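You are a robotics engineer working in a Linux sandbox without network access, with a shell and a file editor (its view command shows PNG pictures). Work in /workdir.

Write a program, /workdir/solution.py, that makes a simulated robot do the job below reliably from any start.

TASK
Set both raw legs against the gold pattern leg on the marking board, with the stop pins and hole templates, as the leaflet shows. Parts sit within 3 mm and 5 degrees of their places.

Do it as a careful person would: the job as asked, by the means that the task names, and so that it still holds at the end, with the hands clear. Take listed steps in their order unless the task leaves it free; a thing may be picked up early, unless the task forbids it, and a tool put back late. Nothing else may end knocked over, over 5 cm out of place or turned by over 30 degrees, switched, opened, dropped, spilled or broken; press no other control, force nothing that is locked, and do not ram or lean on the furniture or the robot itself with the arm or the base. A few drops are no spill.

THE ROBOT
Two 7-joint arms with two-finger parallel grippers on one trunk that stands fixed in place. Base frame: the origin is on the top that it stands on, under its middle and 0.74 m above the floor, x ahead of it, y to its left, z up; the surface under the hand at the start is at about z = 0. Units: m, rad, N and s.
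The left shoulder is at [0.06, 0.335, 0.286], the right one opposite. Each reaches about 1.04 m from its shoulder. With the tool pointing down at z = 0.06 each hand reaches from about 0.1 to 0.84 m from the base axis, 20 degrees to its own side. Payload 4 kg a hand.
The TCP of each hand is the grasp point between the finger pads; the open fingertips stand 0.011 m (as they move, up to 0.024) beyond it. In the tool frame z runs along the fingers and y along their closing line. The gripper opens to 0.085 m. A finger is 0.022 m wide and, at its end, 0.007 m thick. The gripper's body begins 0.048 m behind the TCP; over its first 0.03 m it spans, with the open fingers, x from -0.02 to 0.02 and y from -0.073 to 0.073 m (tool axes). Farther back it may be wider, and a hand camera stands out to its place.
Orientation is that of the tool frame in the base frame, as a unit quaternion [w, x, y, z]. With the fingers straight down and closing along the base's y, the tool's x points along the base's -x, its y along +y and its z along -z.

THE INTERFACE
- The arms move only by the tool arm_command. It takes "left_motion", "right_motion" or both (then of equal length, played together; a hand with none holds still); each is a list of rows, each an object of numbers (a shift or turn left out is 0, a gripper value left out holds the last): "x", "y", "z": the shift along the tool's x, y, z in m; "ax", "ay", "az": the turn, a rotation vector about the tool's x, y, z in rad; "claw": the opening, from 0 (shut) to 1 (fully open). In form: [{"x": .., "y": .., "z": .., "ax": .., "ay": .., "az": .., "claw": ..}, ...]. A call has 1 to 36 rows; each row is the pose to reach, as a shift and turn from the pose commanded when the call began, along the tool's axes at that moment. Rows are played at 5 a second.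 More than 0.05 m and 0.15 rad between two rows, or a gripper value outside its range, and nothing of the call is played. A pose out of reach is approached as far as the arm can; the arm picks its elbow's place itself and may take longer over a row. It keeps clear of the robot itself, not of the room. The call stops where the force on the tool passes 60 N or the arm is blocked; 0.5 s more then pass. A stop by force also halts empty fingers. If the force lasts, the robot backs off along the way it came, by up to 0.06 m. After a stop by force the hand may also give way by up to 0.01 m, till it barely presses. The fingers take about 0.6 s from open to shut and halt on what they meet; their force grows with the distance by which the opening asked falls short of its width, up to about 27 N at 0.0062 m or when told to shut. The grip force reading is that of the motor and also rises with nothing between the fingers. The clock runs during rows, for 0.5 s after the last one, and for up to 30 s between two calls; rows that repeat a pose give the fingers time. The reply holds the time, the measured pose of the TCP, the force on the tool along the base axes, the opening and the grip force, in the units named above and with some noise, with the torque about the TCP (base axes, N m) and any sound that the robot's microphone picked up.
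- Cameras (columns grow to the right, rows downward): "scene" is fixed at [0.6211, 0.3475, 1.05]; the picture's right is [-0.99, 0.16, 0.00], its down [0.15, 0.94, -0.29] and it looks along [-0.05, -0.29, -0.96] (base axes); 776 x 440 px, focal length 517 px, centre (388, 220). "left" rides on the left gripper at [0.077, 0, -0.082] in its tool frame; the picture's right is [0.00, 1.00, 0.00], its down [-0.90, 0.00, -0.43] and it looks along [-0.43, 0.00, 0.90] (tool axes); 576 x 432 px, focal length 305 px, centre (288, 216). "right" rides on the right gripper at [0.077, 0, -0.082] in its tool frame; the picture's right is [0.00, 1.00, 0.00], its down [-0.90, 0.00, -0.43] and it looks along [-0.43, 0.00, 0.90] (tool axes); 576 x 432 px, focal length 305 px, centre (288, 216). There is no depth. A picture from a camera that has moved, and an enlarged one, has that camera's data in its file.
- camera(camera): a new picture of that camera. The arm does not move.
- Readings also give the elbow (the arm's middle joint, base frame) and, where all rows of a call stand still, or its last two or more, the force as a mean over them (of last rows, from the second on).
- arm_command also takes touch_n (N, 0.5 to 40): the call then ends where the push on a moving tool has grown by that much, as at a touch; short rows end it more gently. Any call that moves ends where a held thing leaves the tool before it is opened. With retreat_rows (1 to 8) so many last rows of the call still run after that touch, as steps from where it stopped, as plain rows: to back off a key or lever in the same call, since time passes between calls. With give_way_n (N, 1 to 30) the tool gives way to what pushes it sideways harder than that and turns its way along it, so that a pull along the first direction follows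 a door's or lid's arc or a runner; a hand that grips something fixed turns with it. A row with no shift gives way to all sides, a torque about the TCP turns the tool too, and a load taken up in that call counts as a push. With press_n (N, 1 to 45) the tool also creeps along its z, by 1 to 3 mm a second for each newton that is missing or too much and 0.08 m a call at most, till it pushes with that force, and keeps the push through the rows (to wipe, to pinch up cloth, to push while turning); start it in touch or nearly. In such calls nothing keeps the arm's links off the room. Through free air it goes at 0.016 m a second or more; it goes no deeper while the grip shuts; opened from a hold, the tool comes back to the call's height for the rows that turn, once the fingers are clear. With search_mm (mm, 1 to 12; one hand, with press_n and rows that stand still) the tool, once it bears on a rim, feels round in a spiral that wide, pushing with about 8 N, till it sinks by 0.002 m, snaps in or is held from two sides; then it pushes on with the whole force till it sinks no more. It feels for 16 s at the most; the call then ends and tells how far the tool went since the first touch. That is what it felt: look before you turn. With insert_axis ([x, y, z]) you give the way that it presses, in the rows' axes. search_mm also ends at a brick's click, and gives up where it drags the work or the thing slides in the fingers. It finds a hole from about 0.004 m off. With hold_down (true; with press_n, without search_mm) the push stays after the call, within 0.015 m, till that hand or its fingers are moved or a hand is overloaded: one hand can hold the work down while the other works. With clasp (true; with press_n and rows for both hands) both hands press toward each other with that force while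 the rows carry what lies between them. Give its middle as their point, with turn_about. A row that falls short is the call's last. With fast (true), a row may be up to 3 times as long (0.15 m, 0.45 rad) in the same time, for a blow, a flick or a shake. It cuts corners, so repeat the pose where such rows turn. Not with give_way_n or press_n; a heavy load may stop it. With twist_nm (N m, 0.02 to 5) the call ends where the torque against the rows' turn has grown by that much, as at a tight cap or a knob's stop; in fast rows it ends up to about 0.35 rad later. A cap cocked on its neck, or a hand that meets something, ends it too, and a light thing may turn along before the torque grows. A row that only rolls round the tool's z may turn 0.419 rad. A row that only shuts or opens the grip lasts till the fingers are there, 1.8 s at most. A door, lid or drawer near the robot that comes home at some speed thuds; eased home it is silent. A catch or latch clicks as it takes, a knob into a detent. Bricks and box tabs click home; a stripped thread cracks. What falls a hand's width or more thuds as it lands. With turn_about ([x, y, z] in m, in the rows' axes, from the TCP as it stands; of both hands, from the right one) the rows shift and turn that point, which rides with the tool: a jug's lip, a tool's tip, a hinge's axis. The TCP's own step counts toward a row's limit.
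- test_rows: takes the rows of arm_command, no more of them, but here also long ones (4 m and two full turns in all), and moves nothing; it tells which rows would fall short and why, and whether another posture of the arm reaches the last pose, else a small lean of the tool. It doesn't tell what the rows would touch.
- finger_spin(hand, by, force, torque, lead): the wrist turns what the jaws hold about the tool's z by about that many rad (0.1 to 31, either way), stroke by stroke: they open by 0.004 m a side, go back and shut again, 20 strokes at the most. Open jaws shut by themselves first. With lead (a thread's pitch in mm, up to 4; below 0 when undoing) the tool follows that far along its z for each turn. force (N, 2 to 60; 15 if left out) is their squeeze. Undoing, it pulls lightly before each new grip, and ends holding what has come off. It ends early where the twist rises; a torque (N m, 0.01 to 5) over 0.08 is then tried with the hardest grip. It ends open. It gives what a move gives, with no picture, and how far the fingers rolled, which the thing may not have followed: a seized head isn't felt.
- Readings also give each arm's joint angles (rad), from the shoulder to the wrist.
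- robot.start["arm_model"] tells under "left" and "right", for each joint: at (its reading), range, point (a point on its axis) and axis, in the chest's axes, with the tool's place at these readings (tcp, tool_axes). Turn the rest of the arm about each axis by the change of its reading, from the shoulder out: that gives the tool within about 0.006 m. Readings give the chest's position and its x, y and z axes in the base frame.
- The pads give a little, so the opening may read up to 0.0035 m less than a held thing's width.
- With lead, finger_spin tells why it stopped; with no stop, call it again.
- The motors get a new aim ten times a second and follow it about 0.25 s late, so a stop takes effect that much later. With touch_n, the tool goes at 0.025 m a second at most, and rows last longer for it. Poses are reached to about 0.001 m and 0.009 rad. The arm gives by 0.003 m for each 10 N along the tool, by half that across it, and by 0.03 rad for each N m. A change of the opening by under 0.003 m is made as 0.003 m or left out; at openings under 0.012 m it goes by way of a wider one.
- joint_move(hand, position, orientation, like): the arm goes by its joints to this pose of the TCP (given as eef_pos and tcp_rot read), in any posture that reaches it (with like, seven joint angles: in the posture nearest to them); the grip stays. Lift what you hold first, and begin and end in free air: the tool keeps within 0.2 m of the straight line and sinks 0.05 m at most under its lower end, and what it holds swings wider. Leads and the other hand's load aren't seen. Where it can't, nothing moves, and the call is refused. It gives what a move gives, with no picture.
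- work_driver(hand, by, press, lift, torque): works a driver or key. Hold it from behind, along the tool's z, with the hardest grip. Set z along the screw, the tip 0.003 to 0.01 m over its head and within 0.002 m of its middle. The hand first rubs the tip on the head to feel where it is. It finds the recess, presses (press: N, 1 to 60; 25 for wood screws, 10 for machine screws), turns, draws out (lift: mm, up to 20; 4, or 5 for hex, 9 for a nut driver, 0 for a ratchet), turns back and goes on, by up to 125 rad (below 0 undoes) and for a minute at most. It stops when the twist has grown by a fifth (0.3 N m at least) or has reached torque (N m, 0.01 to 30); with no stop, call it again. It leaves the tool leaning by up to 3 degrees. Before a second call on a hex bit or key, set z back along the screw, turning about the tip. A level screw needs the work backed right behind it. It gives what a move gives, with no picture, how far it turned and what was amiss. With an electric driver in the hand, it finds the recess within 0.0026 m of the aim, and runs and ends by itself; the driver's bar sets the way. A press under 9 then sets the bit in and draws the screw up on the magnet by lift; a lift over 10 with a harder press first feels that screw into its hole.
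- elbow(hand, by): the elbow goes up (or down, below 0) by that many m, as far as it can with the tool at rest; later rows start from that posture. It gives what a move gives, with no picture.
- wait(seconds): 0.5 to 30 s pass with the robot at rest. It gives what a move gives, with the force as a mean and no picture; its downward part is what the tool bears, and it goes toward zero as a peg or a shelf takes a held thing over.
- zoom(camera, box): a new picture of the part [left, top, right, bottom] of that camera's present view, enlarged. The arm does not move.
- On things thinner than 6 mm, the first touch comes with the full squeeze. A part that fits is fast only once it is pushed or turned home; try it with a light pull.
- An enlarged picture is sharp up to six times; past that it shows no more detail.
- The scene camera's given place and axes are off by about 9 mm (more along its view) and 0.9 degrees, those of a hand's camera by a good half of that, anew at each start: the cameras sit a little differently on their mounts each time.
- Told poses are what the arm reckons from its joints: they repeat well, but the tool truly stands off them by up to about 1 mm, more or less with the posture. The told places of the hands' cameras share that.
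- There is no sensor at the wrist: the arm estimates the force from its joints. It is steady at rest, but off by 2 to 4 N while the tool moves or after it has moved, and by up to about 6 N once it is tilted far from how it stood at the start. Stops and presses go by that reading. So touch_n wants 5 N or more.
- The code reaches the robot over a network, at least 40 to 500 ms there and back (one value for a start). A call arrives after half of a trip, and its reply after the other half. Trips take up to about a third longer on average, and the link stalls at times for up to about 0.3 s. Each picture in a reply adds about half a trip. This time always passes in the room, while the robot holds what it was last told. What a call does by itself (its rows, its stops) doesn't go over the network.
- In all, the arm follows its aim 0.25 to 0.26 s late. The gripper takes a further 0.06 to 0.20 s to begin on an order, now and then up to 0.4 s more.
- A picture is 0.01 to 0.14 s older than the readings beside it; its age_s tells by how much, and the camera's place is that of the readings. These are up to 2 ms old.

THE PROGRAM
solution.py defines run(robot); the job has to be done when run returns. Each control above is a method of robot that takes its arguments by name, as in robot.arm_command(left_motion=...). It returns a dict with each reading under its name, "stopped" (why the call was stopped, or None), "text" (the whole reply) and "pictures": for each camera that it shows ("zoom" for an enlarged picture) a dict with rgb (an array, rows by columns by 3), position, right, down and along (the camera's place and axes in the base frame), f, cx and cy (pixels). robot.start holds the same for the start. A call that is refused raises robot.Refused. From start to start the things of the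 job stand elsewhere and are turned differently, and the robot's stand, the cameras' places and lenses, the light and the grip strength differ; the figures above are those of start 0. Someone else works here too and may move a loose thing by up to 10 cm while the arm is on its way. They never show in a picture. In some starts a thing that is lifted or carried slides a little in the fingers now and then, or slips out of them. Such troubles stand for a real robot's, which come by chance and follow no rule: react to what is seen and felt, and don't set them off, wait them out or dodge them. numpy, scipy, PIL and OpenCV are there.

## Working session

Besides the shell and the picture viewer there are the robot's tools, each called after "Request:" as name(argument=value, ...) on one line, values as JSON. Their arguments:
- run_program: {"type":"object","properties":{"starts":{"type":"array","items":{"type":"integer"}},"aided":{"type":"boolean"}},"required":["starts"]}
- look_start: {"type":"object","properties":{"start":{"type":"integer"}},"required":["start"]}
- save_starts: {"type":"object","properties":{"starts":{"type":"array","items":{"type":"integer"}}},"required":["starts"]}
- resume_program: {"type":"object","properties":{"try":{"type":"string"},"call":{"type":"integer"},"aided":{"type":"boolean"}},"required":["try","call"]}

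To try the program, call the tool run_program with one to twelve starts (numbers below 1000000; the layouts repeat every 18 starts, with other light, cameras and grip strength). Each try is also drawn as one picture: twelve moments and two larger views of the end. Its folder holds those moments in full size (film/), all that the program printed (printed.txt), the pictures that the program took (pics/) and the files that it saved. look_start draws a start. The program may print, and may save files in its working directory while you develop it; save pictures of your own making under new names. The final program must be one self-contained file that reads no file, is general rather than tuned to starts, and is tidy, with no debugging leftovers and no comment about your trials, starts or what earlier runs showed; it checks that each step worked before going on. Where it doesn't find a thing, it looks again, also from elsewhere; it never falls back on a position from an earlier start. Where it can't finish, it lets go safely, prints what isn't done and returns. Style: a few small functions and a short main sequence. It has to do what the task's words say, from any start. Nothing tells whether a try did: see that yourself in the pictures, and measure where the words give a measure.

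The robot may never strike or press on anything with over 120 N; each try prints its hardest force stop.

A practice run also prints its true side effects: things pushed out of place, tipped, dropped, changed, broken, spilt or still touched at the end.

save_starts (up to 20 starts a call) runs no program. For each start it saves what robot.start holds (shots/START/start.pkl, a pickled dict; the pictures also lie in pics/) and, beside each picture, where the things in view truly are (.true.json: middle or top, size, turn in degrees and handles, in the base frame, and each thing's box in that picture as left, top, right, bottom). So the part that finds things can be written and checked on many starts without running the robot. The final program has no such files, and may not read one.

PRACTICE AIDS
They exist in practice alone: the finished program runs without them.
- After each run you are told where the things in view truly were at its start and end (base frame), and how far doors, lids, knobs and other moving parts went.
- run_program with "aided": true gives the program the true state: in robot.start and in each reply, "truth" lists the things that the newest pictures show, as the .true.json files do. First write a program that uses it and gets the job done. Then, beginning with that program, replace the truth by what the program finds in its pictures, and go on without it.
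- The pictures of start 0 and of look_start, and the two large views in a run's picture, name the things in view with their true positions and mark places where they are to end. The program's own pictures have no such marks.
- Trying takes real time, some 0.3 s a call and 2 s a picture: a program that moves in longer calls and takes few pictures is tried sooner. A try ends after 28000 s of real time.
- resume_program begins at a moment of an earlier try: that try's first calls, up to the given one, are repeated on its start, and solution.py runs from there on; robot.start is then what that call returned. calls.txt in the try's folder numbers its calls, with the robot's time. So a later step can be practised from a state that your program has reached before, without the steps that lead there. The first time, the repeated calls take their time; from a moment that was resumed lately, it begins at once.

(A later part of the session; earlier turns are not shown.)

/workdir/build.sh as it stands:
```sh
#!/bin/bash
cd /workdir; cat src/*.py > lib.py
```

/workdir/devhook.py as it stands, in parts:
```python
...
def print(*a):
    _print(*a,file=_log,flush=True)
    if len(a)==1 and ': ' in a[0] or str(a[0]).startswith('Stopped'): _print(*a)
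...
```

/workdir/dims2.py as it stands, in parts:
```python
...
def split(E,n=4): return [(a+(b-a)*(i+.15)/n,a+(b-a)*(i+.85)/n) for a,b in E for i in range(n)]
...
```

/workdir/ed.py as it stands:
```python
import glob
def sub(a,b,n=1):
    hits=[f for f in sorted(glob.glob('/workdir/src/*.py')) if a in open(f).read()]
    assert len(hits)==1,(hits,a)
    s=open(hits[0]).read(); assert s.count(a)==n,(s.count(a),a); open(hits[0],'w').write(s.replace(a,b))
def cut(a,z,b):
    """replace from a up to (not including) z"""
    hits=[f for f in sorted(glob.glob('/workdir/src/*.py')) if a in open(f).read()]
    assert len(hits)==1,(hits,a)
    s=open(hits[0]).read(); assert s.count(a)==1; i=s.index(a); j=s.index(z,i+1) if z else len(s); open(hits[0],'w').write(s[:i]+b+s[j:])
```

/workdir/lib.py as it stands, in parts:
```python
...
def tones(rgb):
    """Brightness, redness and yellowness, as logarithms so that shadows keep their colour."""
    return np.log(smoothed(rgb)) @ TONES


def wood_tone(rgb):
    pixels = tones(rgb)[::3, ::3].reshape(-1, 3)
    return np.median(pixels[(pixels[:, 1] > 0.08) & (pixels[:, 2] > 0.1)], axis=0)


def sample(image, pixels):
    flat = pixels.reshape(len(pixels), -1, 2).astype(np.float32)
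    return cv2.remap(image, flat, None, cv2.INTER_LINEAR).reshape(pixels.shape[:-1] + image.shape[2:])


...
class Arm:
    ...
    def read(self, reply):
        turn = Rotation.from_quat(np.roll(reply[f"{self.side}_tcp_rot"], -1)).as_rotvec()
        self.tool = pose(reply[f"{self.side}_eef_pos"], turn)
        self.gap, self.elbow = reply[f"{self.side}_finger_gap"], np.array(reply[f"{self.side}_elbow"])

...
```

View /workdir/v/a.png

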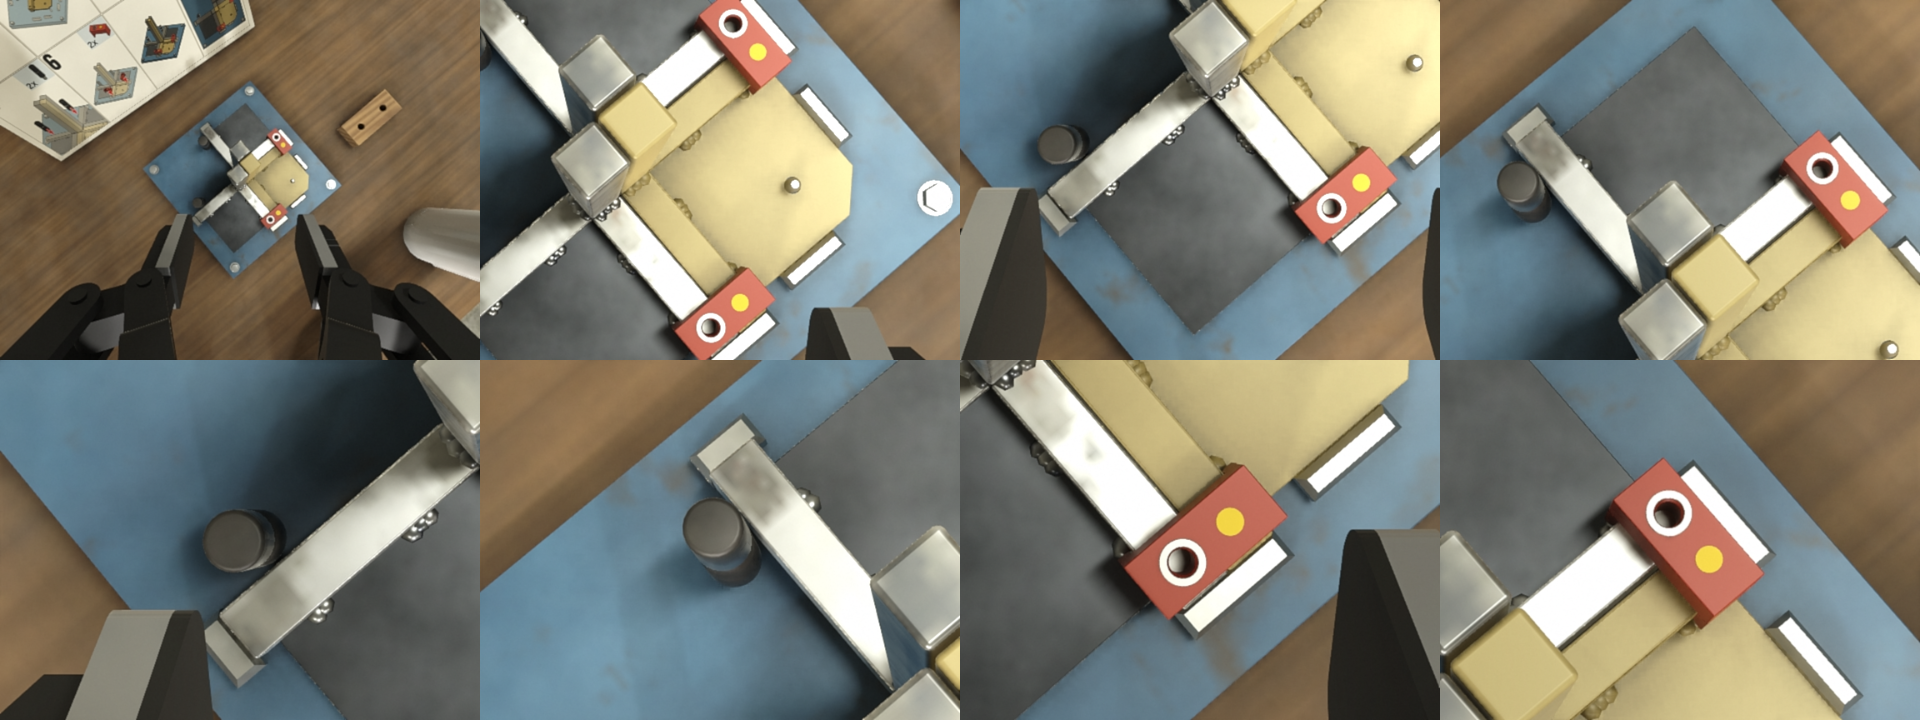

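```bash
cd /workdir; python3 - <<'EOF'
from ed import *
cut('def wood_tone(rgb):','def sample(', '''def wood_tone(rgb):
    """The tone of the table, which is the warmest large thing in the picture; colours are judged against it."""
    pixels = tones(rgb)[::3, ::3].reshape(-1, 3)
    warmth = pixels[:, 1] + pixels[:, 2]
    return np.median(pixels[warmth > 0.65 * np.percentile(warmth, 93)], axis=0)


''')
EOF
./build.sh; cp lib.py solution.py; awk 'length>120' solution.py | wc -l
cat > t129.py <<'EOF'
import json,cv2,numpy as np
from lib import *
d='runs/035_start129/pics/'
rd=lambda n: cv2.imread(d+n+'.png')[...,::-1].copy()
wood=wood_tone(rd('000_left')); print(wood)
print(open(d+'011_left.json').read()[:600])
EOF
python3 t129.py
```

```text
0
[4.538987   0.27553654 0.34656382]
{"position": [0.4166, 0.203, 0.4288], "right": [0.9845, -0.1753, -0.0022], "down": [-0.1571, -0.8876, 0.433], "along": [-0.0778, -0.426, -0.9013], "f": 304.7, "cx": 288.0, "cy": 216.0, "age_s": 0.044}
```

Request:
run_program(starts=[129,138,139,140,141,142,143,144,145,146,147,148])

```text
start 129: the program ran to its end; ended at 905 s after 516 calls; force stops 0; side effects: none; picture: runs/036_start129/film.png
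truly, at the start (base frame, m): gold pattern leg middle [0.411, -0.384, 0.089], turned -86.0 degrees; raw leg middle [0.199, 0.149, 0.089], turned 107.0 degrees; stop pin middle [0.194, -0.216, 0.028], turned -51.0 degrees; hole template middle [0.177, -0.359, 0.011], turned 99.0 degrees; stop pin middle [0.258, -0.432, 0.028], turned -59.0 degrees; hole template middle [0.273, -0.494, 0.011], turned 52.0 degrees; leaflet middle [0.61, -0.088, 0.133], turned -103.0 degrees; pin block middle [0.28, -0.33, 0.011], turned -90.0 degrees
truly, at the end (base frame, m): gold pattern leg middle [0.3, -0.14, 0.105], turned 180.0 degrees; raw leg middle [0.3, -0.043, 0.105], turned 90.0 degrees; stop pin middle [0.357, -0.015, 0.03], turned -47.0 degrees; hole template middle [0.348, -0.176, 0.033], turned 90.0 degrees; raw leg middle [0.397, -0.141, 0.105], turned -90.0 degrees; stop pin middle [0.425, -0.083, 0.03], turned -48.0 degrees; hole template middle [0.263, -0.092, 0.033], turned 179.0 degrees
Trying again: the raw leg slipped out of the fingers

start 138: the program ran to its end; ended at 916 s after 554 calls; force stops 0; side effects: none; picture: runs/036_start138/film.png
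truly, at the start (base frame, m): gold pattern leg middle [0.418, -0.201, 0.089], turned -141.0 degrees; raw leg middle [0.481, 0.199, 0.089], turned -111.0 degrees; stop pin middle [0.188, -0.077, 0.028], turned 83.0 degrees; hole template middle [0.131, -0.29, 0.011], turned 10.0 degrees; raw leg middle [0.306, 0.43, 0.089], turned 14.0 degrees; stop pin middle [0.122, -0.169, 0.028], turned -2.0 degrees; hole template middle [0.361, -0.357, 0.011], turned 124.0 degrees; leaflet middle [0.659, 0.03, 0.133], turned -90.0 degrees; pin block middle [0.28, -0.23, 0.011], turned -90.0 degrees
truly, at the end (base frame, m): gold pattern leg middle [0.3, -0.04, 0.105], turned -180.0 degrees; raw leg middle [0.299, 0.057, 0.105], turned 90.0 degrees; stop pin middle [0.357, 0.085, 0.03], turned 94.0 degrees; hole template middle [0.348, -0.077, 0.033], turned 90.0 degrees; raw leg middle [0.397, -0.041, 0.105], turned -90.0 degrees; stop pin middle [0.425, 0.017, 0.03], turned 0.0 degrees; hole template middle [0.264, 0.009, 0.033], turned -180.0 degrees
Trying again: the hole template slipped out of the fingers

start 139: the program ran to its end; ended at 1239 s after 720 calls; force stops 0; side effects: none; picture: runs/036_start139/film.png
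truly, at the start (base frame, m): gold pattern leg middle [0.445, -0.395, 0.089], turned -18.0 degrees; raw leg middle [0.455, 0.021, 0.089], turned -70.0 degrees; stop pin middle [0.305, -0.35, 0.028], turned 76.0 degrees; hole template middle [0.337, -0.535, 0.011], turned -46.0 degrees; raw leg middle [0.273, 0.063, 0.089], turned -176.0 degrees; stop pin middle [0.331, -0.406, 0.028], turned -11.0 degrees; hole template middle [0.515, -0.491, 0.011], turned 75.0 degrees; leaflet middle [0.643, -0.078, 0.133], turned -89.0 degrees; pin block middle [0.28, -0.43, 0.011], turned -90.0 degrees
truly, at the end (base frame, m): gold pattern leg middle [0.3, -0.24, 0.105], turned -180.0 degrees; raw leg middle [0.397, -0.24, 0.105], turned -90.0 degrees; stop pin middle [0.356, -0.115, 0.03], turned 46.0 degrees; hole template middle [0.263, -0.192, 0.033], turned -179.0 degrees; raw leg middle [0.299, -0.143, 0.105], turned 90.0 degrees; stop pin middle [0.425, -0.183, 0.03], turned -12.0 degrees; hole template middle [0.349, -0.277, 0.033], turned 90.0 degrees
Trying again: the hole template is not where it was
Trying again: the hole template slipped out of the fingers

start 140: the program ran to its end; ended at 1380 s after 793 calls; force stops 0; side effects: none; picture: runs/036_start140/film.png
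truly, at the start (base frame, m): gold pattern leg middle [0.453, -0.378, 0.089], turned 125.0 degrees; raw leg middle [0.443, 0.087, 0.089], turned -170.0 degrees; stop pin middle [0.277, -0.337, 0.028], turned 119.0 degrees; hole template middle [0.355, -0.564, 0.011], turned -70.0 degrees; raw leg middle [0.42, 0.258, 0.089], turned -115.0 degrees; stop pin middle [0.172, -0.39, 0.036], turned -104.0 degrees; hole template middle [0.243, -0.398, 0.011], turned 5.0 degrees; leaflet middle [0.659, -0.127, 0.133], turned -89.0 degrees; pin block middle [0.178, -0.366, 0.011], turned -104.0 degrees
truly, at the end (base frame, m): gold pattern leg middle [0.3, -0.19, 0.105], turned -180.0 degrees; raw leg middle [0.299, -0.093, 0.105], turned 90.0 degrees; hole template middle [0.349, -0.226, 0.033], turned 90.0 degrees; raw leg middle [0.397, -0.19, 0.105], turned -90.0 degrees; stop pin middle [0.357, -0.065, 0.03], turned -102.0 degrees; hole template middle [0.263, -0.142, 0.033], turned -180.0 degrees
Trying again: the raw leg slipped out of the fingers
Trying again: the stop pin slipped out of the fingers
Trying again: the stop pin slipped out of the fingers
Trying again: the hole template slipped out of the fingers

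start 141: the program ran to its end; ended at 1067 s after 568 calls; force stops 0; side effects: none; picture: runs/036_start141/film.png
truly, at the start (base frame, m): gold pattern leg middle [0.397, -0.445, 0.089], turned 100.0 degrees; raw leg middle [0.341, 0.022, 0.089], turned 78.0 degrees; stop pin middle [0.192, -0.306, 0.008], turned 175.0 degrees; hole template middle [0.466, -0.537, 0.011], turned 124.0 degrees; raw leg middle [0.418, 0.194, 0.089], turned 72.0 degrees; stop pin middle [0.243, -0.436, 0.028], turned -98.0 degrees; hole template middle [0.467, -0.641, 0.011], turned -112.0 degrees; leaflet middle [0.596, -0.242, 0.133], turned -90.0 degrees; pin block middle [0.164, -0.394, 0.011], turned -92.0 degrees
truly, at the end (base frame, m): gold pattern leg middle [0.3, -0.29, 0.105], turned 180.0 degrees; raw leg middle [0.3, -0.194, 0.105], turned 90.0 degrees; stop pin middle [0.425, -0.233, 0.03], turned 163.0 degrees; hole template middle [0.264, -0.242, 0.033], turned 180.0 degrees; raw leg middle [0.397, -0.29, 0.105], turned -90.0 degrees; stop pin middle [0.357, -0.165, 0.03], turned -106.0 degrees; hole template middle [0.349, -0.327, 0.033], turned 90.0 degrees

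start 142: the program ran to its end; ended at 1040 s after 572 calls; force stops 0; side effects: none; picture: runs/036_start142/film.png
truly, at the start (base frame, m): gold pattern leg middle [0.446, -0.352, 0.089], turned 157.0 degrees; raw leg middle [0.344, 0.11, 0.089], turned -106.0 degrees; stop pin middle [0.342, -0.318, 0.028], turned -93.0 degrees; hole template middle [0.416, -0.493, 0.011], turned 44.0 degrees; raw leg middle [0.307, 0.303, 0.089], turned 127.0 degrees; stop pin middle [0.222, -0.233, 0.008], turned -77.0 degrees; hole template middle [0.315, -0.569, 0.011], turned 153.0 degrees; leaflet middle [0.653, -0.087, 0.133], turned -91.0 degrees; pin block middle [0.161, -0.242, 0.011], turned -79.0 degrees
truly, at the end (base frame, m): gold pattern leg middle [0.3, -0.14, 0.105], turned -180.0 degrees; raw leg middle [0.299, -0.044, 0.105], turned 91.0 degrees; stop pin middle [0.357, -0.015, 0.03], turned -109.0 degrees; hole template middle [0.263, -0.092, 0.033], turned 180.0 degrees; raw leg middle [0.396, -0.141, 0.105], turned -90.0 degrees; stop pin middle [0.425, -0.083, 0.03], turned -177.0 degrees; hole template middle [0.348, -0.176, 0.033], turned 91.0 degrees

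start 143: the program ran to its end; ended at 909 s after 473 calls; force stops 0; side effects: none; picture: runs/036_start143/film.png
truly, at the start (base frame, m): gold pattern leg middle [0.464, -0.408, 0.089], turned -52.0 degrees; raw leg middle [0.255, 0.007, 0.089], turned -159.0 degrees; stop pin middle [0.367, -0.384, 0.028], turned 104.0 degrees; hole template middle [0.172, -0.563, 0.011], turned 176.0 degrees; raw leg middle [0.445, 0.21, 0.089], turned -16.0 degrees; stop pin middle [0.307, -0.459, 0.008], turned -123.0 degrees; hole template middle [0.48, -0.517, 0.011], turned -27.0 degrees; leaflet middle [0.656, -0.086, 0.133], turned -93.0 degrees; pin block middle [0.268, -0.408, 0.011], turned -121.0 degrees
truly, at the end (base frame, m): gold pattern leg middle [0.3, -0.24, 0.105], turned -180.0 degrees; raw leg middle [0.299, -0.143, 0.105], turned 90.0 degrees; stop pin middle [0.357, -0.115, 0.03], turned 119.0 degrees; hole template middle [0.349, -0.276, 0.033], turned 90.0 degrees; raw leg middle [0.397, -0.241, 0.105], turned -90.0 degrees; stop pin middle [0.425, -0.183, 0.03], turned 169.0 degrees; hole template middle [0.264, -0.192, 0.033], turned 180.0 degrees

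start 144: the program ran to its end; ended at 955 s after 562 calls; force stops 0; side effects: none; picture: runs/036_start144/film.png
truly, at the start (base frame, m): gold pattern leg middle [0.347, -0.12, 0.089], turned 76.0 degrees; raw leg middle [0.805, -0.06, 0.089], turned 178.0 degrees; stop pin middle [0.444, 0.151, 0.028], turned -88.0 degrees; hole template middle [0.368, 0.289, 0.011], turned 71.0 degrees; raw leg middle [0.965, -0.093, 0.089], turned -127.0 degrees; stop pin middle [0.332, 0.189, 0.028], turned 48.0 degrees; hole template middle [0.204, 0.074, 0.011], turned -106.0 degrees; pin block middle [0.32, 0.07, 0.011], turned 180.0 degrees; leaflet middle [0.589, -0.311, 0.133], turned 178.0 degrees
truly, at the end (base frame, m): gold pattern leg middle [0.51, 0.05, 0.105], turned 90.0 degrees; raw leg middle [0.606, 0.05, 0.105], turned 0.0 degrees; stop pin middle [0.635, -0.007, 0.03], turned -78.0 degrees; hole template middle [0.559, 0.087, 0.033], turned 89.0 degrees; raw leg middle [0.509, -0.046, 0.105], turned -180.0 degrees; stop pin middle [0.567, -0.075, 0.03], turned 57.0 degrees; hole template middle [0.475, 0.002, 0.033], turned -1.0 degrees
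Trying again: the raw leg is not where it was

start 145: the program ran to its end; ended at 865 s after 506 calls; force stops 0; side effects: none; picture: runs/036_start145/film.png
truly, at the start (base frame, m): gold pattern leg middle [0.392, -0.224, 0.089], turned 179.0 degrees; raw leg middle [0.274, 0.261, 0.089], turned 173.0 degrees; stop pin middle [0.109, -0.084, 0.028], turned -47.0 degrees; hole template middle [0.286, -0.369, 0.011], turned 123.0 degrees; raw leg middle [0.427, 0.309, 0.089], turned 174.0 degrees; stop pin middle [0.121, -0.234, 0.028], turned 68.0 degrees; hole template middle [0.436, -0.322, 0.011], turned -48.0 degrees; leaflet middle [0.613, 0.134, 0.133], turned -84.0 degrees; pin block middle [0.28, -0.23, 0.011], turned -90.0 degrees
truly, at the end (base frame, m): gold pattern leg middle [0.3, -0.04, 0.105], turned 180.0 degrees; raw leg middle [0.299, 0.057, 0.105], turned 90.0 degrees; stop pin middle [0.357, 0.085, 0.03], turned 3.0 degrees; hole template middle [0.265, 0.009, 0.033], turned -180.0 degrees; raw leg middle [0.397, -0.041, 0.105], turned -90.0 degrees; stop pin middle [0.425, 0.017, 0.03], turned 63.0 degrees; hole template middle [0.348, -0.078, 0.033], turned 87.0 degrees

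start 146: the program ran to its end; ended at 1029 s after 608 calls; force stops 0; side effects: none; picture: runs/036_start146/film.png
truly, at the start (base frame, m): gold pattern leg middle [0.425, -0.398, 0.089], turned -138.0 degrees; raw leg middle [0.415, -0.005, 0.089], turned -145.0 degrees; stop pin middle [0.18, -0.426, 0.028], turned -127.0 degrees; hole template middle [0.07, -0.443, 0.011], turned 17.0 degrees; raw leg middle [0.265, 0.247, 0.089], turned 74.0 degrees; stop pin middle [0.369, -0.53, 0.028], turned 33.0 degrees; hole template middle [0.416, -0.517, 0.011], turned 36.0 degrees; leaflet middle [0.609, -0.179, 0.133], turned -89.0 degrees
truly, at the end (base frame, m): gold pattern leg middle [0.25, -0.24, 0.105], turned 180.0 degrees; raw leg middle [0.25, -0.144, 0.105], turned 90.0 degrees; stop pin middle [0.307, -0.115, 0.03], turned -139.0 degrees; hole template middle [0.298, -0.277, 0.033], turned 89.0 degrees; raw leg middle [0.346, -0.241, 0.105], turned -90.0 degrees; stop pin middle [0.375, -0.183, 0.03], turned 19.0 degrees; hole template middle [0.214, -0.192, 0.033], turned 179.0 degrees

start 147: the program ran to its end; ended at 1275 s after 662 calls; force stops 0; side effects: none; picture: runs/036_start147/film.png
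truly, at the start (base frame, m): gold pattern leg middle [0.411, -0.384, 0.089], turned -86.0 degrees; raw leg middle [0.199, 0.15, 0.089], turned 107.0 degrees; hole template middle [0.177, -0.359, 0.011], turned 99.0 degrees; raw leg middle [0.385, 0.37, 0.089], turned 24.0 degrees; stop pin middle [0.259, -0.432, 0.028], turned -59.0 degrees; hole template middle [0.273, -0.494, 0.011], turned 52.0 degrees; leaflet middle [0.61, -0.087, 0.133], turned -103.0 degrees; pin block middle [0.28, -0.33, 0.011], turned -90.0 degrees
truly, at the end (base frame, m): gold pattern leg middle [0.299, -0.14, 0.105], turned 180.0 degrees; raw leg middle [0.3, -0.043, 0.105], turned 90.0 degrees; hole template middle [0.348, -0.176, 0.033], turned 90.0 degrees; raw leg middle [0.397, -0.141, 0.105], turned -90.0 degrees; hole template middle [0.264, -0.091, 0.033], turned -179.0 degrees
Trying again: the gold pattern leg slipped out of the fingers
Trying again: the arm did not get there

start 148: the program ran to its end; ended at 1301 s after 741 calls; force stops 0; side effects: none; picture: runs/036_start148/film.png
truly, at the start (base frame, m): gold pattern leg middle [0.438, -0.398, 0.089], turned -65.0 degrees; raw leg middle [0.351, 0.07, 0.089], turned -108.0 degrees; stop pin middle [0.347, -0.342, 0.028], turned 120.0 degrees; raw leg middle [0.493, 0.194, 0.089], turned -88.0 degrees; stop pin middle [0.219, -0.359, 0.028], turned 149.0 degrees; hole template middle [0.47, -0.534, 0.011], turned -41.0 degrees; pin block middle [0.28, -0.38, 0.011], turned -90.0 degrees; leaflet middle [0.652, -0.138, 0.133], turned -94.0 degrees
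truly, at the end (base frame, m): gold pattern leg middle [0.3, -0.191, 0.105], turned -180.0 degrees; raw leg middle [0.301, -0.094, 0.105], turned 90.0 degrees; stop pin middle [0.357, -0.065, 0.03], turned 90.0 degrees; hole template middle [0.349, -0.227, 0.033], turned 90.0 degrees; raw leg middle [0.397, -0.191, 0.105], turned -90.0 degrees; stop pin middle [0.425, -0.133, 0.03], turned 151.0 degrees; hole template middle [0.264, -0.142, 0.033], turned -180.0 degrees
Trying again: the stop pin slipped out of the fingers
Trying again: the hole template slipped out of the fingers
```

```bash
cd /workdir; cmp solution.py lib.py && cmp solution.py runs/036_start148/solution.py && echo same; cp -r src src_ok036; cp solution.py final_036.py; python3 - <<'EOF'
import cv2,numpy as np,glob
for s,o in ((140,'a'),(147,'b')):
    f=sorted(glob.glob('runs/036_start%d/pics/*.png'%s))[-8:]
    print(f)
    ims=[cv2.resize(cv2.imread(x),(480,360)) for x in f]
    cv2.imwrite('v/%s.png'%o,np.vstack([np.hstack(ims[:4]),np.hstack(ims[4:])]))
EOF
cat runs/036_start147/printed.txt; grep -v -E "joint_move$|camera$|zoom$|arm_command$|elbow$" runs/036_start147/calls.txt | head -20
```

```text
same
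['runs/036_start140/pics/842_right.png', 'runs/036_start140/pics/843_zoom.png', 'runs/036_start140/pics/844_zoom.png', 'runs/036_start140/pics/845_zoom.png', 'runs/036_start140/pics/846_zoom.png', 'runs/036_start140/pics/847_zoom.png', 'runs/036_start140/pics/848_zoom.png', 'runs/036_start140/pics/849_zoom.png']
['runs/036_start147/pics/709_right.png', 'runs/036_start147/pics/710_zoom.png', 'runs/036_start147/pics/711_zoom.png', 'runs/036_start147/pics/712_zoom.png', 'runs/036_start147/pics/713_zoom.png', 'runs/036_start147/pics/714_zoom.png', 'runs/036_start147/pics/715_zoom.png', 'runs/036_start147/pics/716_zoom.png']
Trying again: the gold pattern leg slipped out of the fingers
Trying again: the arm did not get there
```

View /workdir/v/a.png

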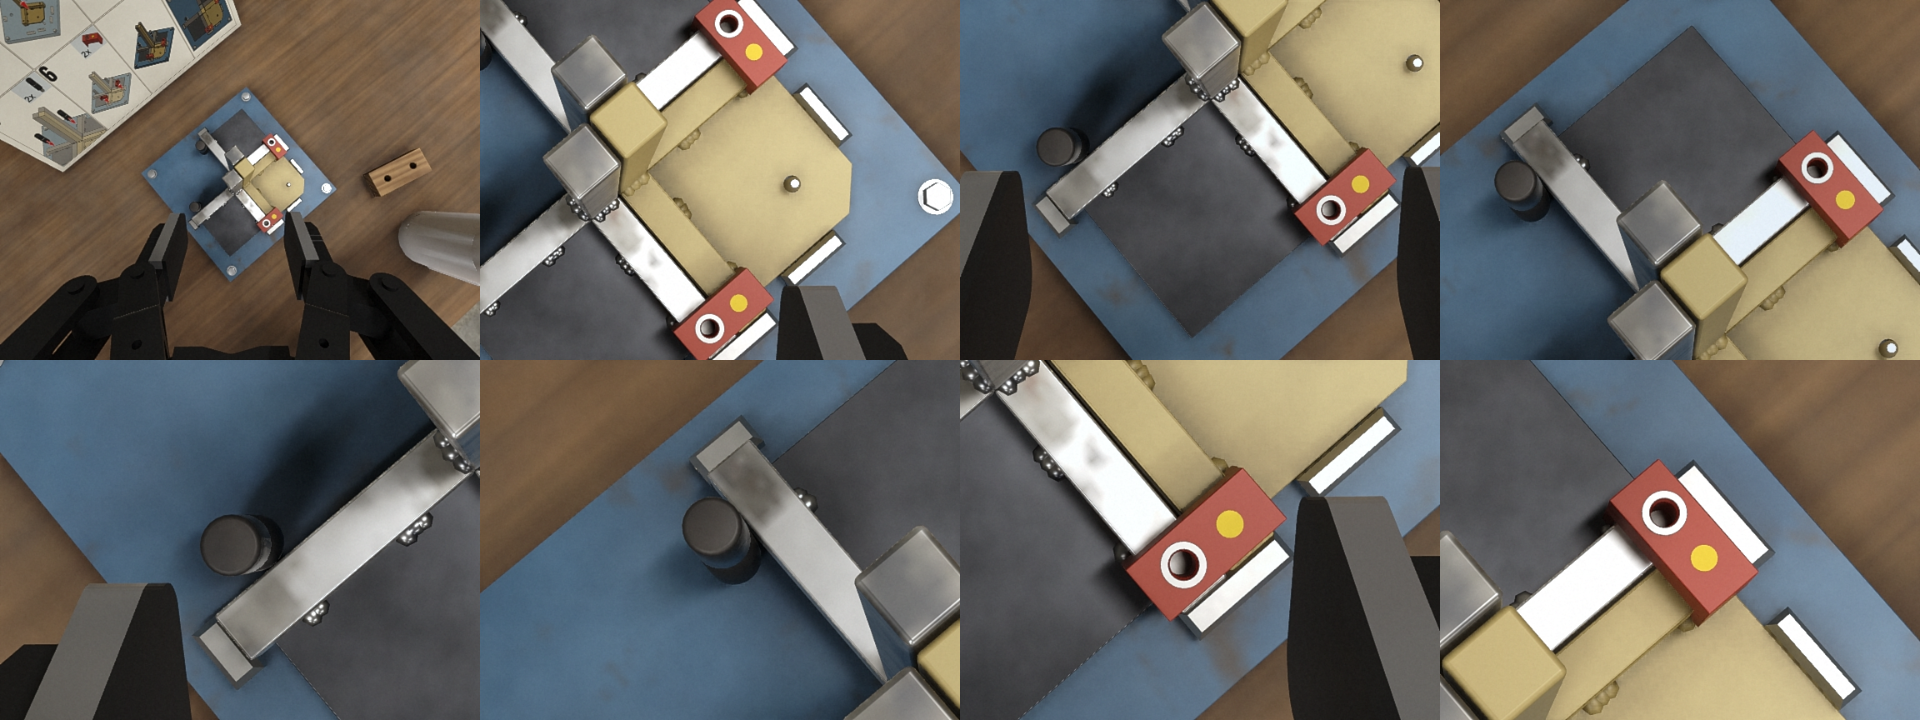

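View /workdir/v/b.png

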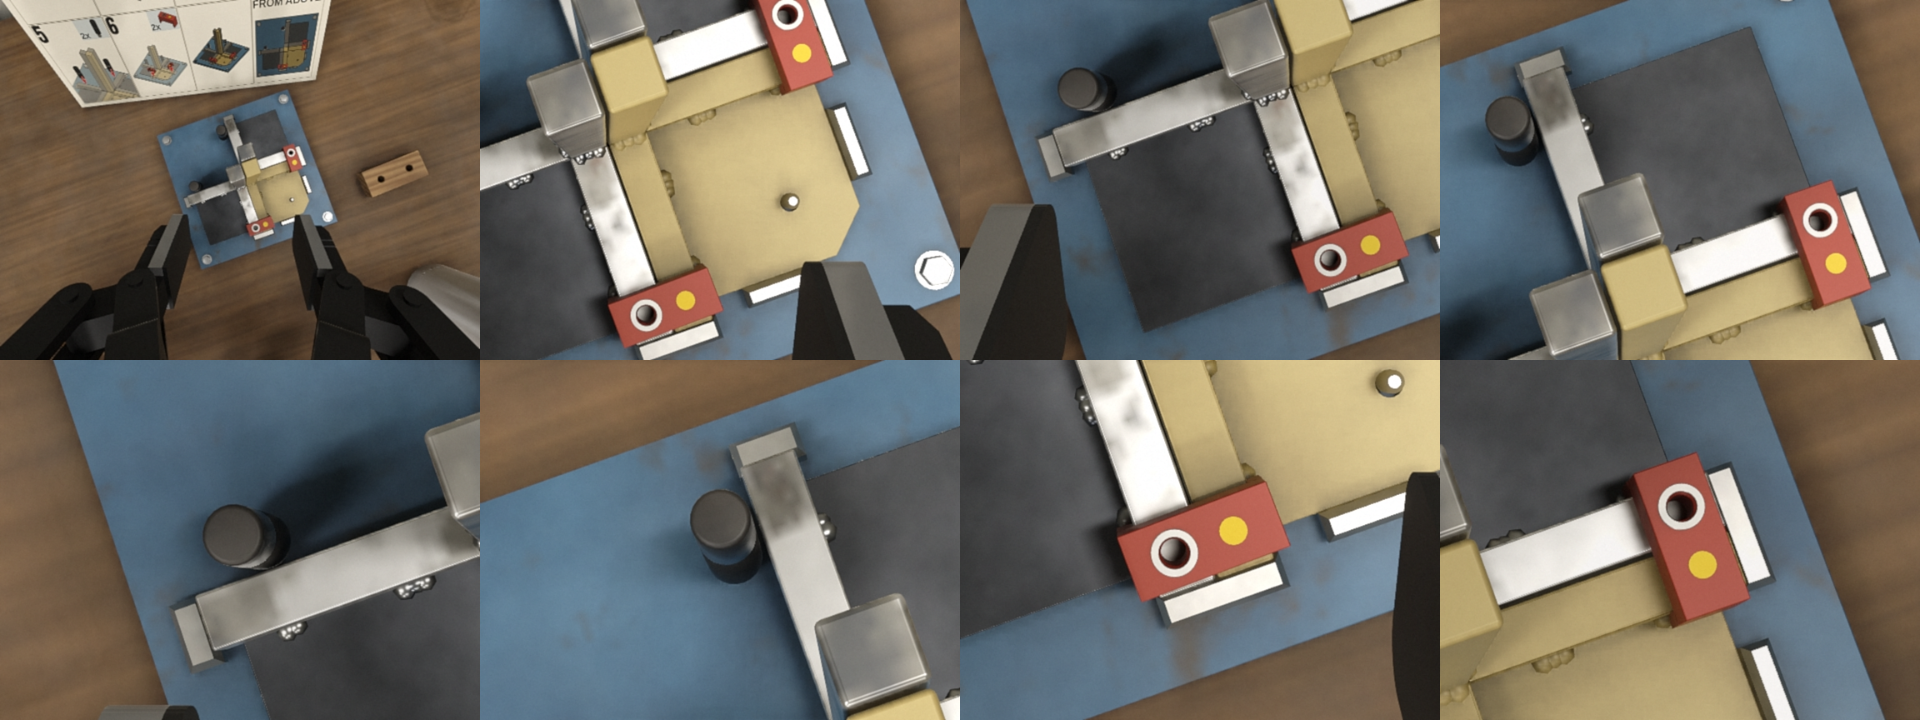

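View /workdir/runs/036_start147/film.png

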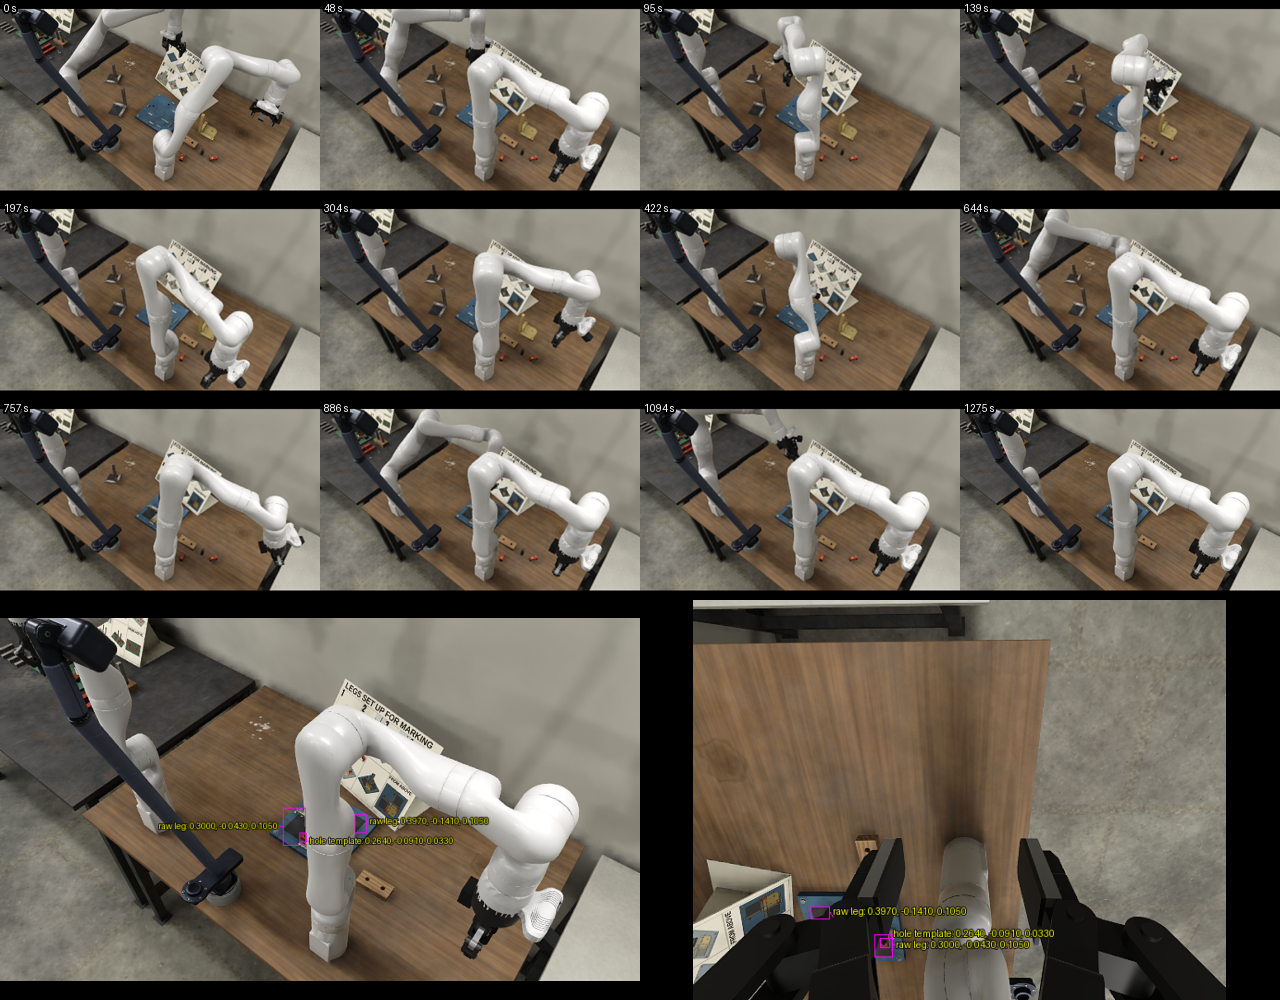

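```bash
cd /workdir; cat > chk036.py <<'EOF'
import numpy as np
# start: (nominal gold middle, turn of layout, [(kind,x,y,z,yaw)...]) copied from the run's report
R={129:((300,-140),0,'G 300 -140 105 180;R 300 -43 105 90;P 357 -15 30 0;T 348 -176 33 90;R 397 -141 105 -90;P 425 -83 30 0;T 263 -92 33 179'),
138:((300,-40),0,'G 300 -40 105 180;R 299 57 105 90;P 357 85 30 0;T 348 -77 33 90;R 397 -41 105 -90;P 425 17 30 0;T 264 9 33 180'),
139:((300,-240),0,'G 300 -240 105 180;R 397 -240 105 -90;P 356 -115 30 0;T 263 -192 33 -179;R 299 -143 105 90;P 425 -183 30 0;T 349 -277 33 90'),
140:((300,-190),0,'G 300 -190 105 180;R 299 -93 105 90;T 349 -226 33 90;R 397 -190 105 -90;P 357 -65 30 0;T 263 -142 33 180'),
141:((300,-290),0,'G 300 -290 105 180;R 300 -194 105 90;P 425 -233 30 0;T 264 -242 33 180;R 397 -290 105 -90;P 357 -165 30 0;T 349 -327 33 90'),
142:((300,-140),0,'G 300 -140 105 180;R 299 -44 105 91;P 357 -15 30 0;T 263 -92 33 180;R 396 -141 105 -90;P 425 -83 30 0;T 348 -176 33 91'),
143:((300,-240),0,'G 300 -240 105 180;R 299 -143 105 90;P 357 -115 30 0;T 349 -276 33 90;R 397 -241 105 -90;P 425 -183 30 0;T 264 -192 33 180'),
144:((510,50),-90,'G 510 50 105 90;R 606 50 105 0;P 635 -7 30 0;T 559 87 33 89;R 509 -46 105 180;P 567 -75 30 0;T 475 2 33 -1'),
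145:((300,-40),0,'G 300 -40 105 180;R 299 57 105 90;P 357 85 30 0;T 265 9 33 180;R 397 -41 105 -90;P 425 17 30 0;T 348 -78 33 87'),
146:((250,-240),0,'G 250 -240 105 180;R 250 -144 105 90;P 307 -115 30 0;T 298 -277 33 89;R 346 -241 105 -90;P 375 -183 30 0;T 214 -192 33 179'),
147:((300,-140),0,'G 299 -140 105 180;R 300 -43 105 90;T 348 -176 33 90;R 397 -141 105 -90;T 264 -91 33 -179'),
148:((300,-190),0,'G 300 -191 105 180;R 301 -94 105 90;P 357 -65 30 0;T 349 -227 33 90;R 397 -191 105 -90;P 425 -133 30 0;T 264 -142 33 180')}
N={'G':[(0,0,105,180)],'R':[(0,96,105,90),(96,0,105,-90)],'P':[(56.5,124.6,30,0),(124.6,56.5,30,0)],'T':[(-36,48,33,180),(48,-36,33,90)]}
for s,(g,t,txt) in R.items():
    c,n=np.cos(np.radians(t)),np.sin(np.radians(t)); d=a=0
    for it in txt.split(';'):
        k,*v=it.split(); x,y,z,yaw=map(float,v)
        e,w=min((np.linalg.norm([g[0]+c*p[0]-n*p[1]-x,g[1]+n*p[0]+c*p[1]-y,p[2]-z]),0 if k=='P' else abs((yaw-p[3]-t+180)%360-180)) for p in N[k])
        d,a=max(d,e),max(a,w)
    print(s,len(txt.split(';')),'parts listed, worst %.1f mm %.0f deg'%(d,a))
EOF
python3 chk036.py; cat mk.sh; ./mk.sh none.py; cmp -s solution.py lib.py || echo "dev build in place"
```

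```text
129 7 parts listed, worst 1.4 mm 1 deg
138 7 parts listed, worst 1.4 mm 0 deg
139 7 parts listed, worst 1.4 mm 1 deg
140 6 parts listed, worst 1.4 mm 0 deg
141 7 parts listed, worst 1.4 mm 0 deg
142 7 parts listed, worst 1.0 mm 1 deg
143 7 parts listed, worst 1.4 mm 0 deg
144 7 parts listed, worst 1.4 mm 1 deg
145 7 parts listed, worst 2.0 mm 3 deg
146 7 parts listed, worst 1.0 mm 1 deg
147 5 parts listed, worst 1.4 mm 1 deg
148 7 parts listed, worst 1.4 mm 0 deg
#!/bin/bash
cd /workdir; ./build.sh; cat lib.py devhook.py $1 > solution.py; python3 -c "import solution"
dev build in place
```

Request:
run_program(starts=[147], aided=true)

```text
start 147: the program ran to its end; ended at 998 s after 533 calls; force stops 0; side effects: none; picture: runs/037_start147/film.png
truly, at the start (base frame, m): gold pattern leg middle [0.411, -0.384, 0.089], turned -86.0 degrees; raw leg middle [0.199, 0.15, 0.089], turned 107.0 degrees; hole template middle [0.177, -0.359, 0.011], turned 99.0 degrees; raw leg middle [0.385, 0.37, 0.089], turned 24.0 degrees; stop pin middle [0.259, -0.432, 0.028], turned -59.0 degrees; hole template middle [0.273, -0.494, 0.011], turned 52.0 degrees; leaflet middle [0.61, -0.087, 0.133], turned -103.0 degrees; pin block middle [0.28, -0.33, 0.011], turned -90.0 degrees
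truly, at the end (base frame, m): gold pattern leg middle [0.3, -0.14, 0.105], turned 180.0 degrees; raw leg middle [0.299, -0.043, 0.105], turned 90.0 degrees; hole template middle [0.348, -0.177, 0.033], turned 90.0 degrees; raw leg middle [0.397, -0.141, 0.105], turned -90.0 degrees; hole template middle [0.263, -0.092, 0.033], turned 179.0 degrees
```

```bash
cd /workdir; cp final_036.py solution.py; cmp solution.py runs/036_start148/solution.py && echo "final restored"; awk '{printf "%s:%s:%s ", $1,$2,substr($4,1,3)} NR%14==0{print ""}' runs/036_start147/calls.txt | sed -n 8,28p; echo; ls runs/036_start147/pics/*.png | sed 's/.*\///;s/.png//' | tr '\n' ' ' | cut -c1-1500
```

```text
final restored
99:201.2:zoo 100:204.2:zoo 101:204.9:zoo 102:205.7:zoo 103:206.8:zoo 104:207.9:zoo 105:209.0:zoo 106:210.1:zoo 107:211.2:zoo 108:214.2:joi 109:216.8:joi 110:218.7:joi 111:220.5:joi 112:223.0:joi 
113:223.3:cam 114:223.9:zoo 115:224.7:zoo 116:225.5:zoo 117:226.6:zoo 118:227.7:zoo 119:231.2:joi 120:232.7:joi 121:234.5:joi 122:236.5:joi 123:238.9:joi 124:240.9:joi 125:243.1:joi 126:245.1:joi 
127:247.8:joi 128:248.1:cam 129:248.6:zoo 130:249.7:zoo 131:250.9:zoo 132:252.0:zoo 133:254.9:joi 134:257.4:joi 135:257.7:cam 136:258.3:zoo 137:259.5:zoo 138:260.6:zoo 139:261.7:zoo 140:262.9:zoo 
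141:264.0:zoo 142:268.6:joi 143:271.2:joi 144:273.9:joi 145:276.4:joi 146:278.9:joi 147:280.7:joi 148:283.1:joi 149:285.7:joi 150:288.8:joi 151:289.1:cam 152:289.8:zoo 153:290.5:zoo 154:291.2:zoo 
155:292.4:zoo 156:293.4:zoo 157:296.6:joi 158:299.3:joi 159:301.5:joi 160:304.4:joi 161:307.9:joi 162:310.0:joi 163:312.7:joi 164:315.5:arm 165:318.3:arm 166:321.2:arm 167:324.0:arm 168:326.6:arm 
169:328.1:elb 170:330.7:arm 171:332.2:elb 172:334.9:arm 173:335.2:cam 174:335.7:zoo 175:338.5:arm 176:341.1:arm 177:343.1:elb 178:345.6:arm 179:348.0:arm 180:349.4:elb 181:351.8:arm 182:353.3:elb 
183:353.6:cam 184:354.0:zoo 185:357.5:arm 186:360.3:arm 187:363.1:arm 188:366.1:arm 189:368.9:arm 190:371.6:arm 191:374.2:arm 192:376.1:elb 193:378.7:arm 194:381.7:joi 195:384.3:joi 196:387.1:arm 
197:389.7:arm 198:392.3:arm 199:394.9:arm 200:397.5:arm 201:400.2:arm 202:401.8:elb 203:404.4:arm 204:405.8:elb 205:406.1:cam 206:406.6:zoo 207:409.4:arm 208:412.0:arm 209:414.5:arm 210:416.9:arm 
211:419.3:arm 212:420.8:elb 213:421.1:cam 214:421.6:zoo 215:424.7:arm 216:426.2:elb 217:428.8:arm 218:429.1:cam 219:429.6:zoo 220:430.2:zoo 221:435.4:arm 222:439.4:joi 223:441.8:arm 224:442.1:cam 
225:442.6:zoo 226:445.0:arm 227:445.3:cam 228:445.7:zoo 229:447.9:arm 230:450.0:arm 231:451.6:arm 232:454.2:arm 233:455.7:arm 234:457.3:arm 235:459.3:arm 236:461.4:arm 237:463.6:arm 238:467.0:joi 
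239:469.6:joi 240:472.0:joi 241:472.4:cam 242:475.3:joi 243:478.2:joi 244:481.0:joi 245:483.7:joi 246:486.4:joi 247:486.7:cam 248:487.2:zoo 249:487.7:zoo 250:490.4:zoo 251:491.8:zoo 252:494.9:joi 
253:497.4:joi 254:497.8:cam 255:501.9:joi 256:504.0:joi 257:507.7:joi 258:509.7:joi 259:512.5:joi 260:514.5:arm 261:517.3:joi 262:520.1:arm 263:522.9:arm 264:525.8:arm 265:528.6:arm 266:531.4:arm 
267:534.2:arm 268:535.7:elb 269:538.5:arm 270:541.3:arm 271:543.9:arm 272:546.6:arm 273:546.9:cam 274:547.3:zoo 275:549.7:arm 276:550.0:cam 277:550.5:zoo 278:553.3:arm 279:555.2:arm 280:559.0:arm 
281:562.6:arm 282:564.2:elb 283:567.4:arm 284:569.7:elb 285:570.0:cam 286:570.5:zoo 287:573.6:arm 288:576.1:arm 289:577.7:arm 290:579.7:arm 291:581.5:elb 292:583.6:arm 293:586.0:arm 294:588.5:arm 
295:590.9:arm 296:594.6:joi 297:597.4:joi 298:599.7:joi 299:600.0:cam 300:600.5:zoo 301:605.1:joi 302:607.1:joi 303:607.5:cam 304:609.2:arm 305:611.8:arm 306:614.2:arm 307:616.6:arm 308:619.0:arm 
309:619.3:cam 310:619.8:zoo 311:622.4:arm 312:622.7:cam 313:623.2:zoo 314:626.0:arm 315:627.6:arm 316:630.2:arm 317:633.9:arm 318:637.2:arm 319:637.5:cam 320:638.0:zoo 321:640.8:arm 322:641.1:cam 
323:641.6:zoo 324:644.1:arm 325:645.5:arm 326:648.6:arm 327:648.9:cam 328:649.4:zoo 329:652.7:arm 330:654.8:arm 331:656.8:arm 332:657.1:cam 333:657.5:zoo 334:661.3:arm 335:664.0:arm 336:664.3:cam 
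337:666.8:joi 338:669.1:joi 339:671.9:joi 340:674.0:joi 341:676.0:joi 342:678.8:joi 343:680.2:arm 344:682.3:joi 345:684.3:joi 346:686.3:joi 347:688.4:joi 348:690.6:joi 349:693.2:arm 350:695.9:arm 
351:698.5:arm 352:701.1:arm 353:702.6:elb 354:702.9:cam 355:703.4:zoo 356:706.0:arm 357:706.3:cam 358:706.8:zoo 359:709.6:arm 360:711.2:arm 361:713.8:arm 362:717.5:arm 363:717.8:cam 364:718.3:zoo 
365:720.9:arm 366:721.2:cam 367:721.7:zoo 368:724.1:arm 369:725.7:arm 370:728.7:arm 371:729.0:cam 372:729.5:zoo 373:732.7:arm 374:734.7:arm 375:736.7:arm 376:737.0:cam 377:737.5:zoo 378:740.9:arm 
379:743.3:arm 380:743.6:cam 381:745.9:joi 382:747.8:joi 383:749.4:joi 384:751.0:joi 385:752.9:joi 386:754.9:joi 387:757.0:joi 388:758.6:joi 389:761.0:joi 390:762.4:arm 391:764.6:joi 392:767.0:joi 

000_left 000_right 000_scene 011_left 012_zoom 021_left 022_zoom 031_left 032_zoom 055_right 056_zoom 064_right 065_zoom 069_right 070_zoom 071_zoom 074_right 075_zoom 076_zoom 077_zoom 078_zoom 079_zoom 084_right 085_zoom 086_zoom 088_zoom 089_zoom 090_zoom 091_zoom 092_zoom 093_zoom 106_left 107_zoom 108_zoom 110_zoom 111_zoom 112_zoom 113_zoom 124_right 125_zoom 126_zoom 127_zoom 128_zoom 129_zoom 130_zoom 132_zoom 133_zoom 134_zoom 141_right 142_zoom 143_zoom 144_zoom 145_zoom 146_zoom 158_left 159_zoom 160_zoom 161_zoom 162_zoom 165_left 166_zoom 168_zoom 169_zoom 170_zoom 171_zoom 172_zoom 184_right 185_zoom 186_zoom 187_zoom 188_zoom 189_zoom 208_left 209_zoom 219_left 220_zoom 244_right 245_zoom 252_right 253_zoom 258_right 259_zoom 260_zoom 264_right 265_zoom 268_right 269_zoom 283_right 289_right 290_zoom 291_zoom 292_zoom 293_zoom 297_right 317_left 318_zoom 320_left 321_zoom 330_left 331_zoom 345_left 346_zoom 349_left 356_left 357_zoom 359_left 360_zoom 366_left 367_zoom 369_left 370_zoom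 375_left 376_zoom 380_left 381_zoom 384_left 403_right 404_zoom 406_right 407_zoom 413_right 414_zoom 416_right 417_zoom 421_right 422_zoom 426_right 427_zoom 430_right 447_left 448_zoom 450_left 451_zoom 476_left 477_zoom 478_zoom 484_left 485_zoom 487_left 493_left 494_zoom 496_left 497_zoom 503_left 504_zoom 507_left 508_zoom 512_left 513_zoom 517_left 518_zoom 521_left 522_zoom 526_left 527_zoom 529_left 530_zoom 538_left 539_zoom 541_left 542_zoom 546_left 547_zoom 551_left
```

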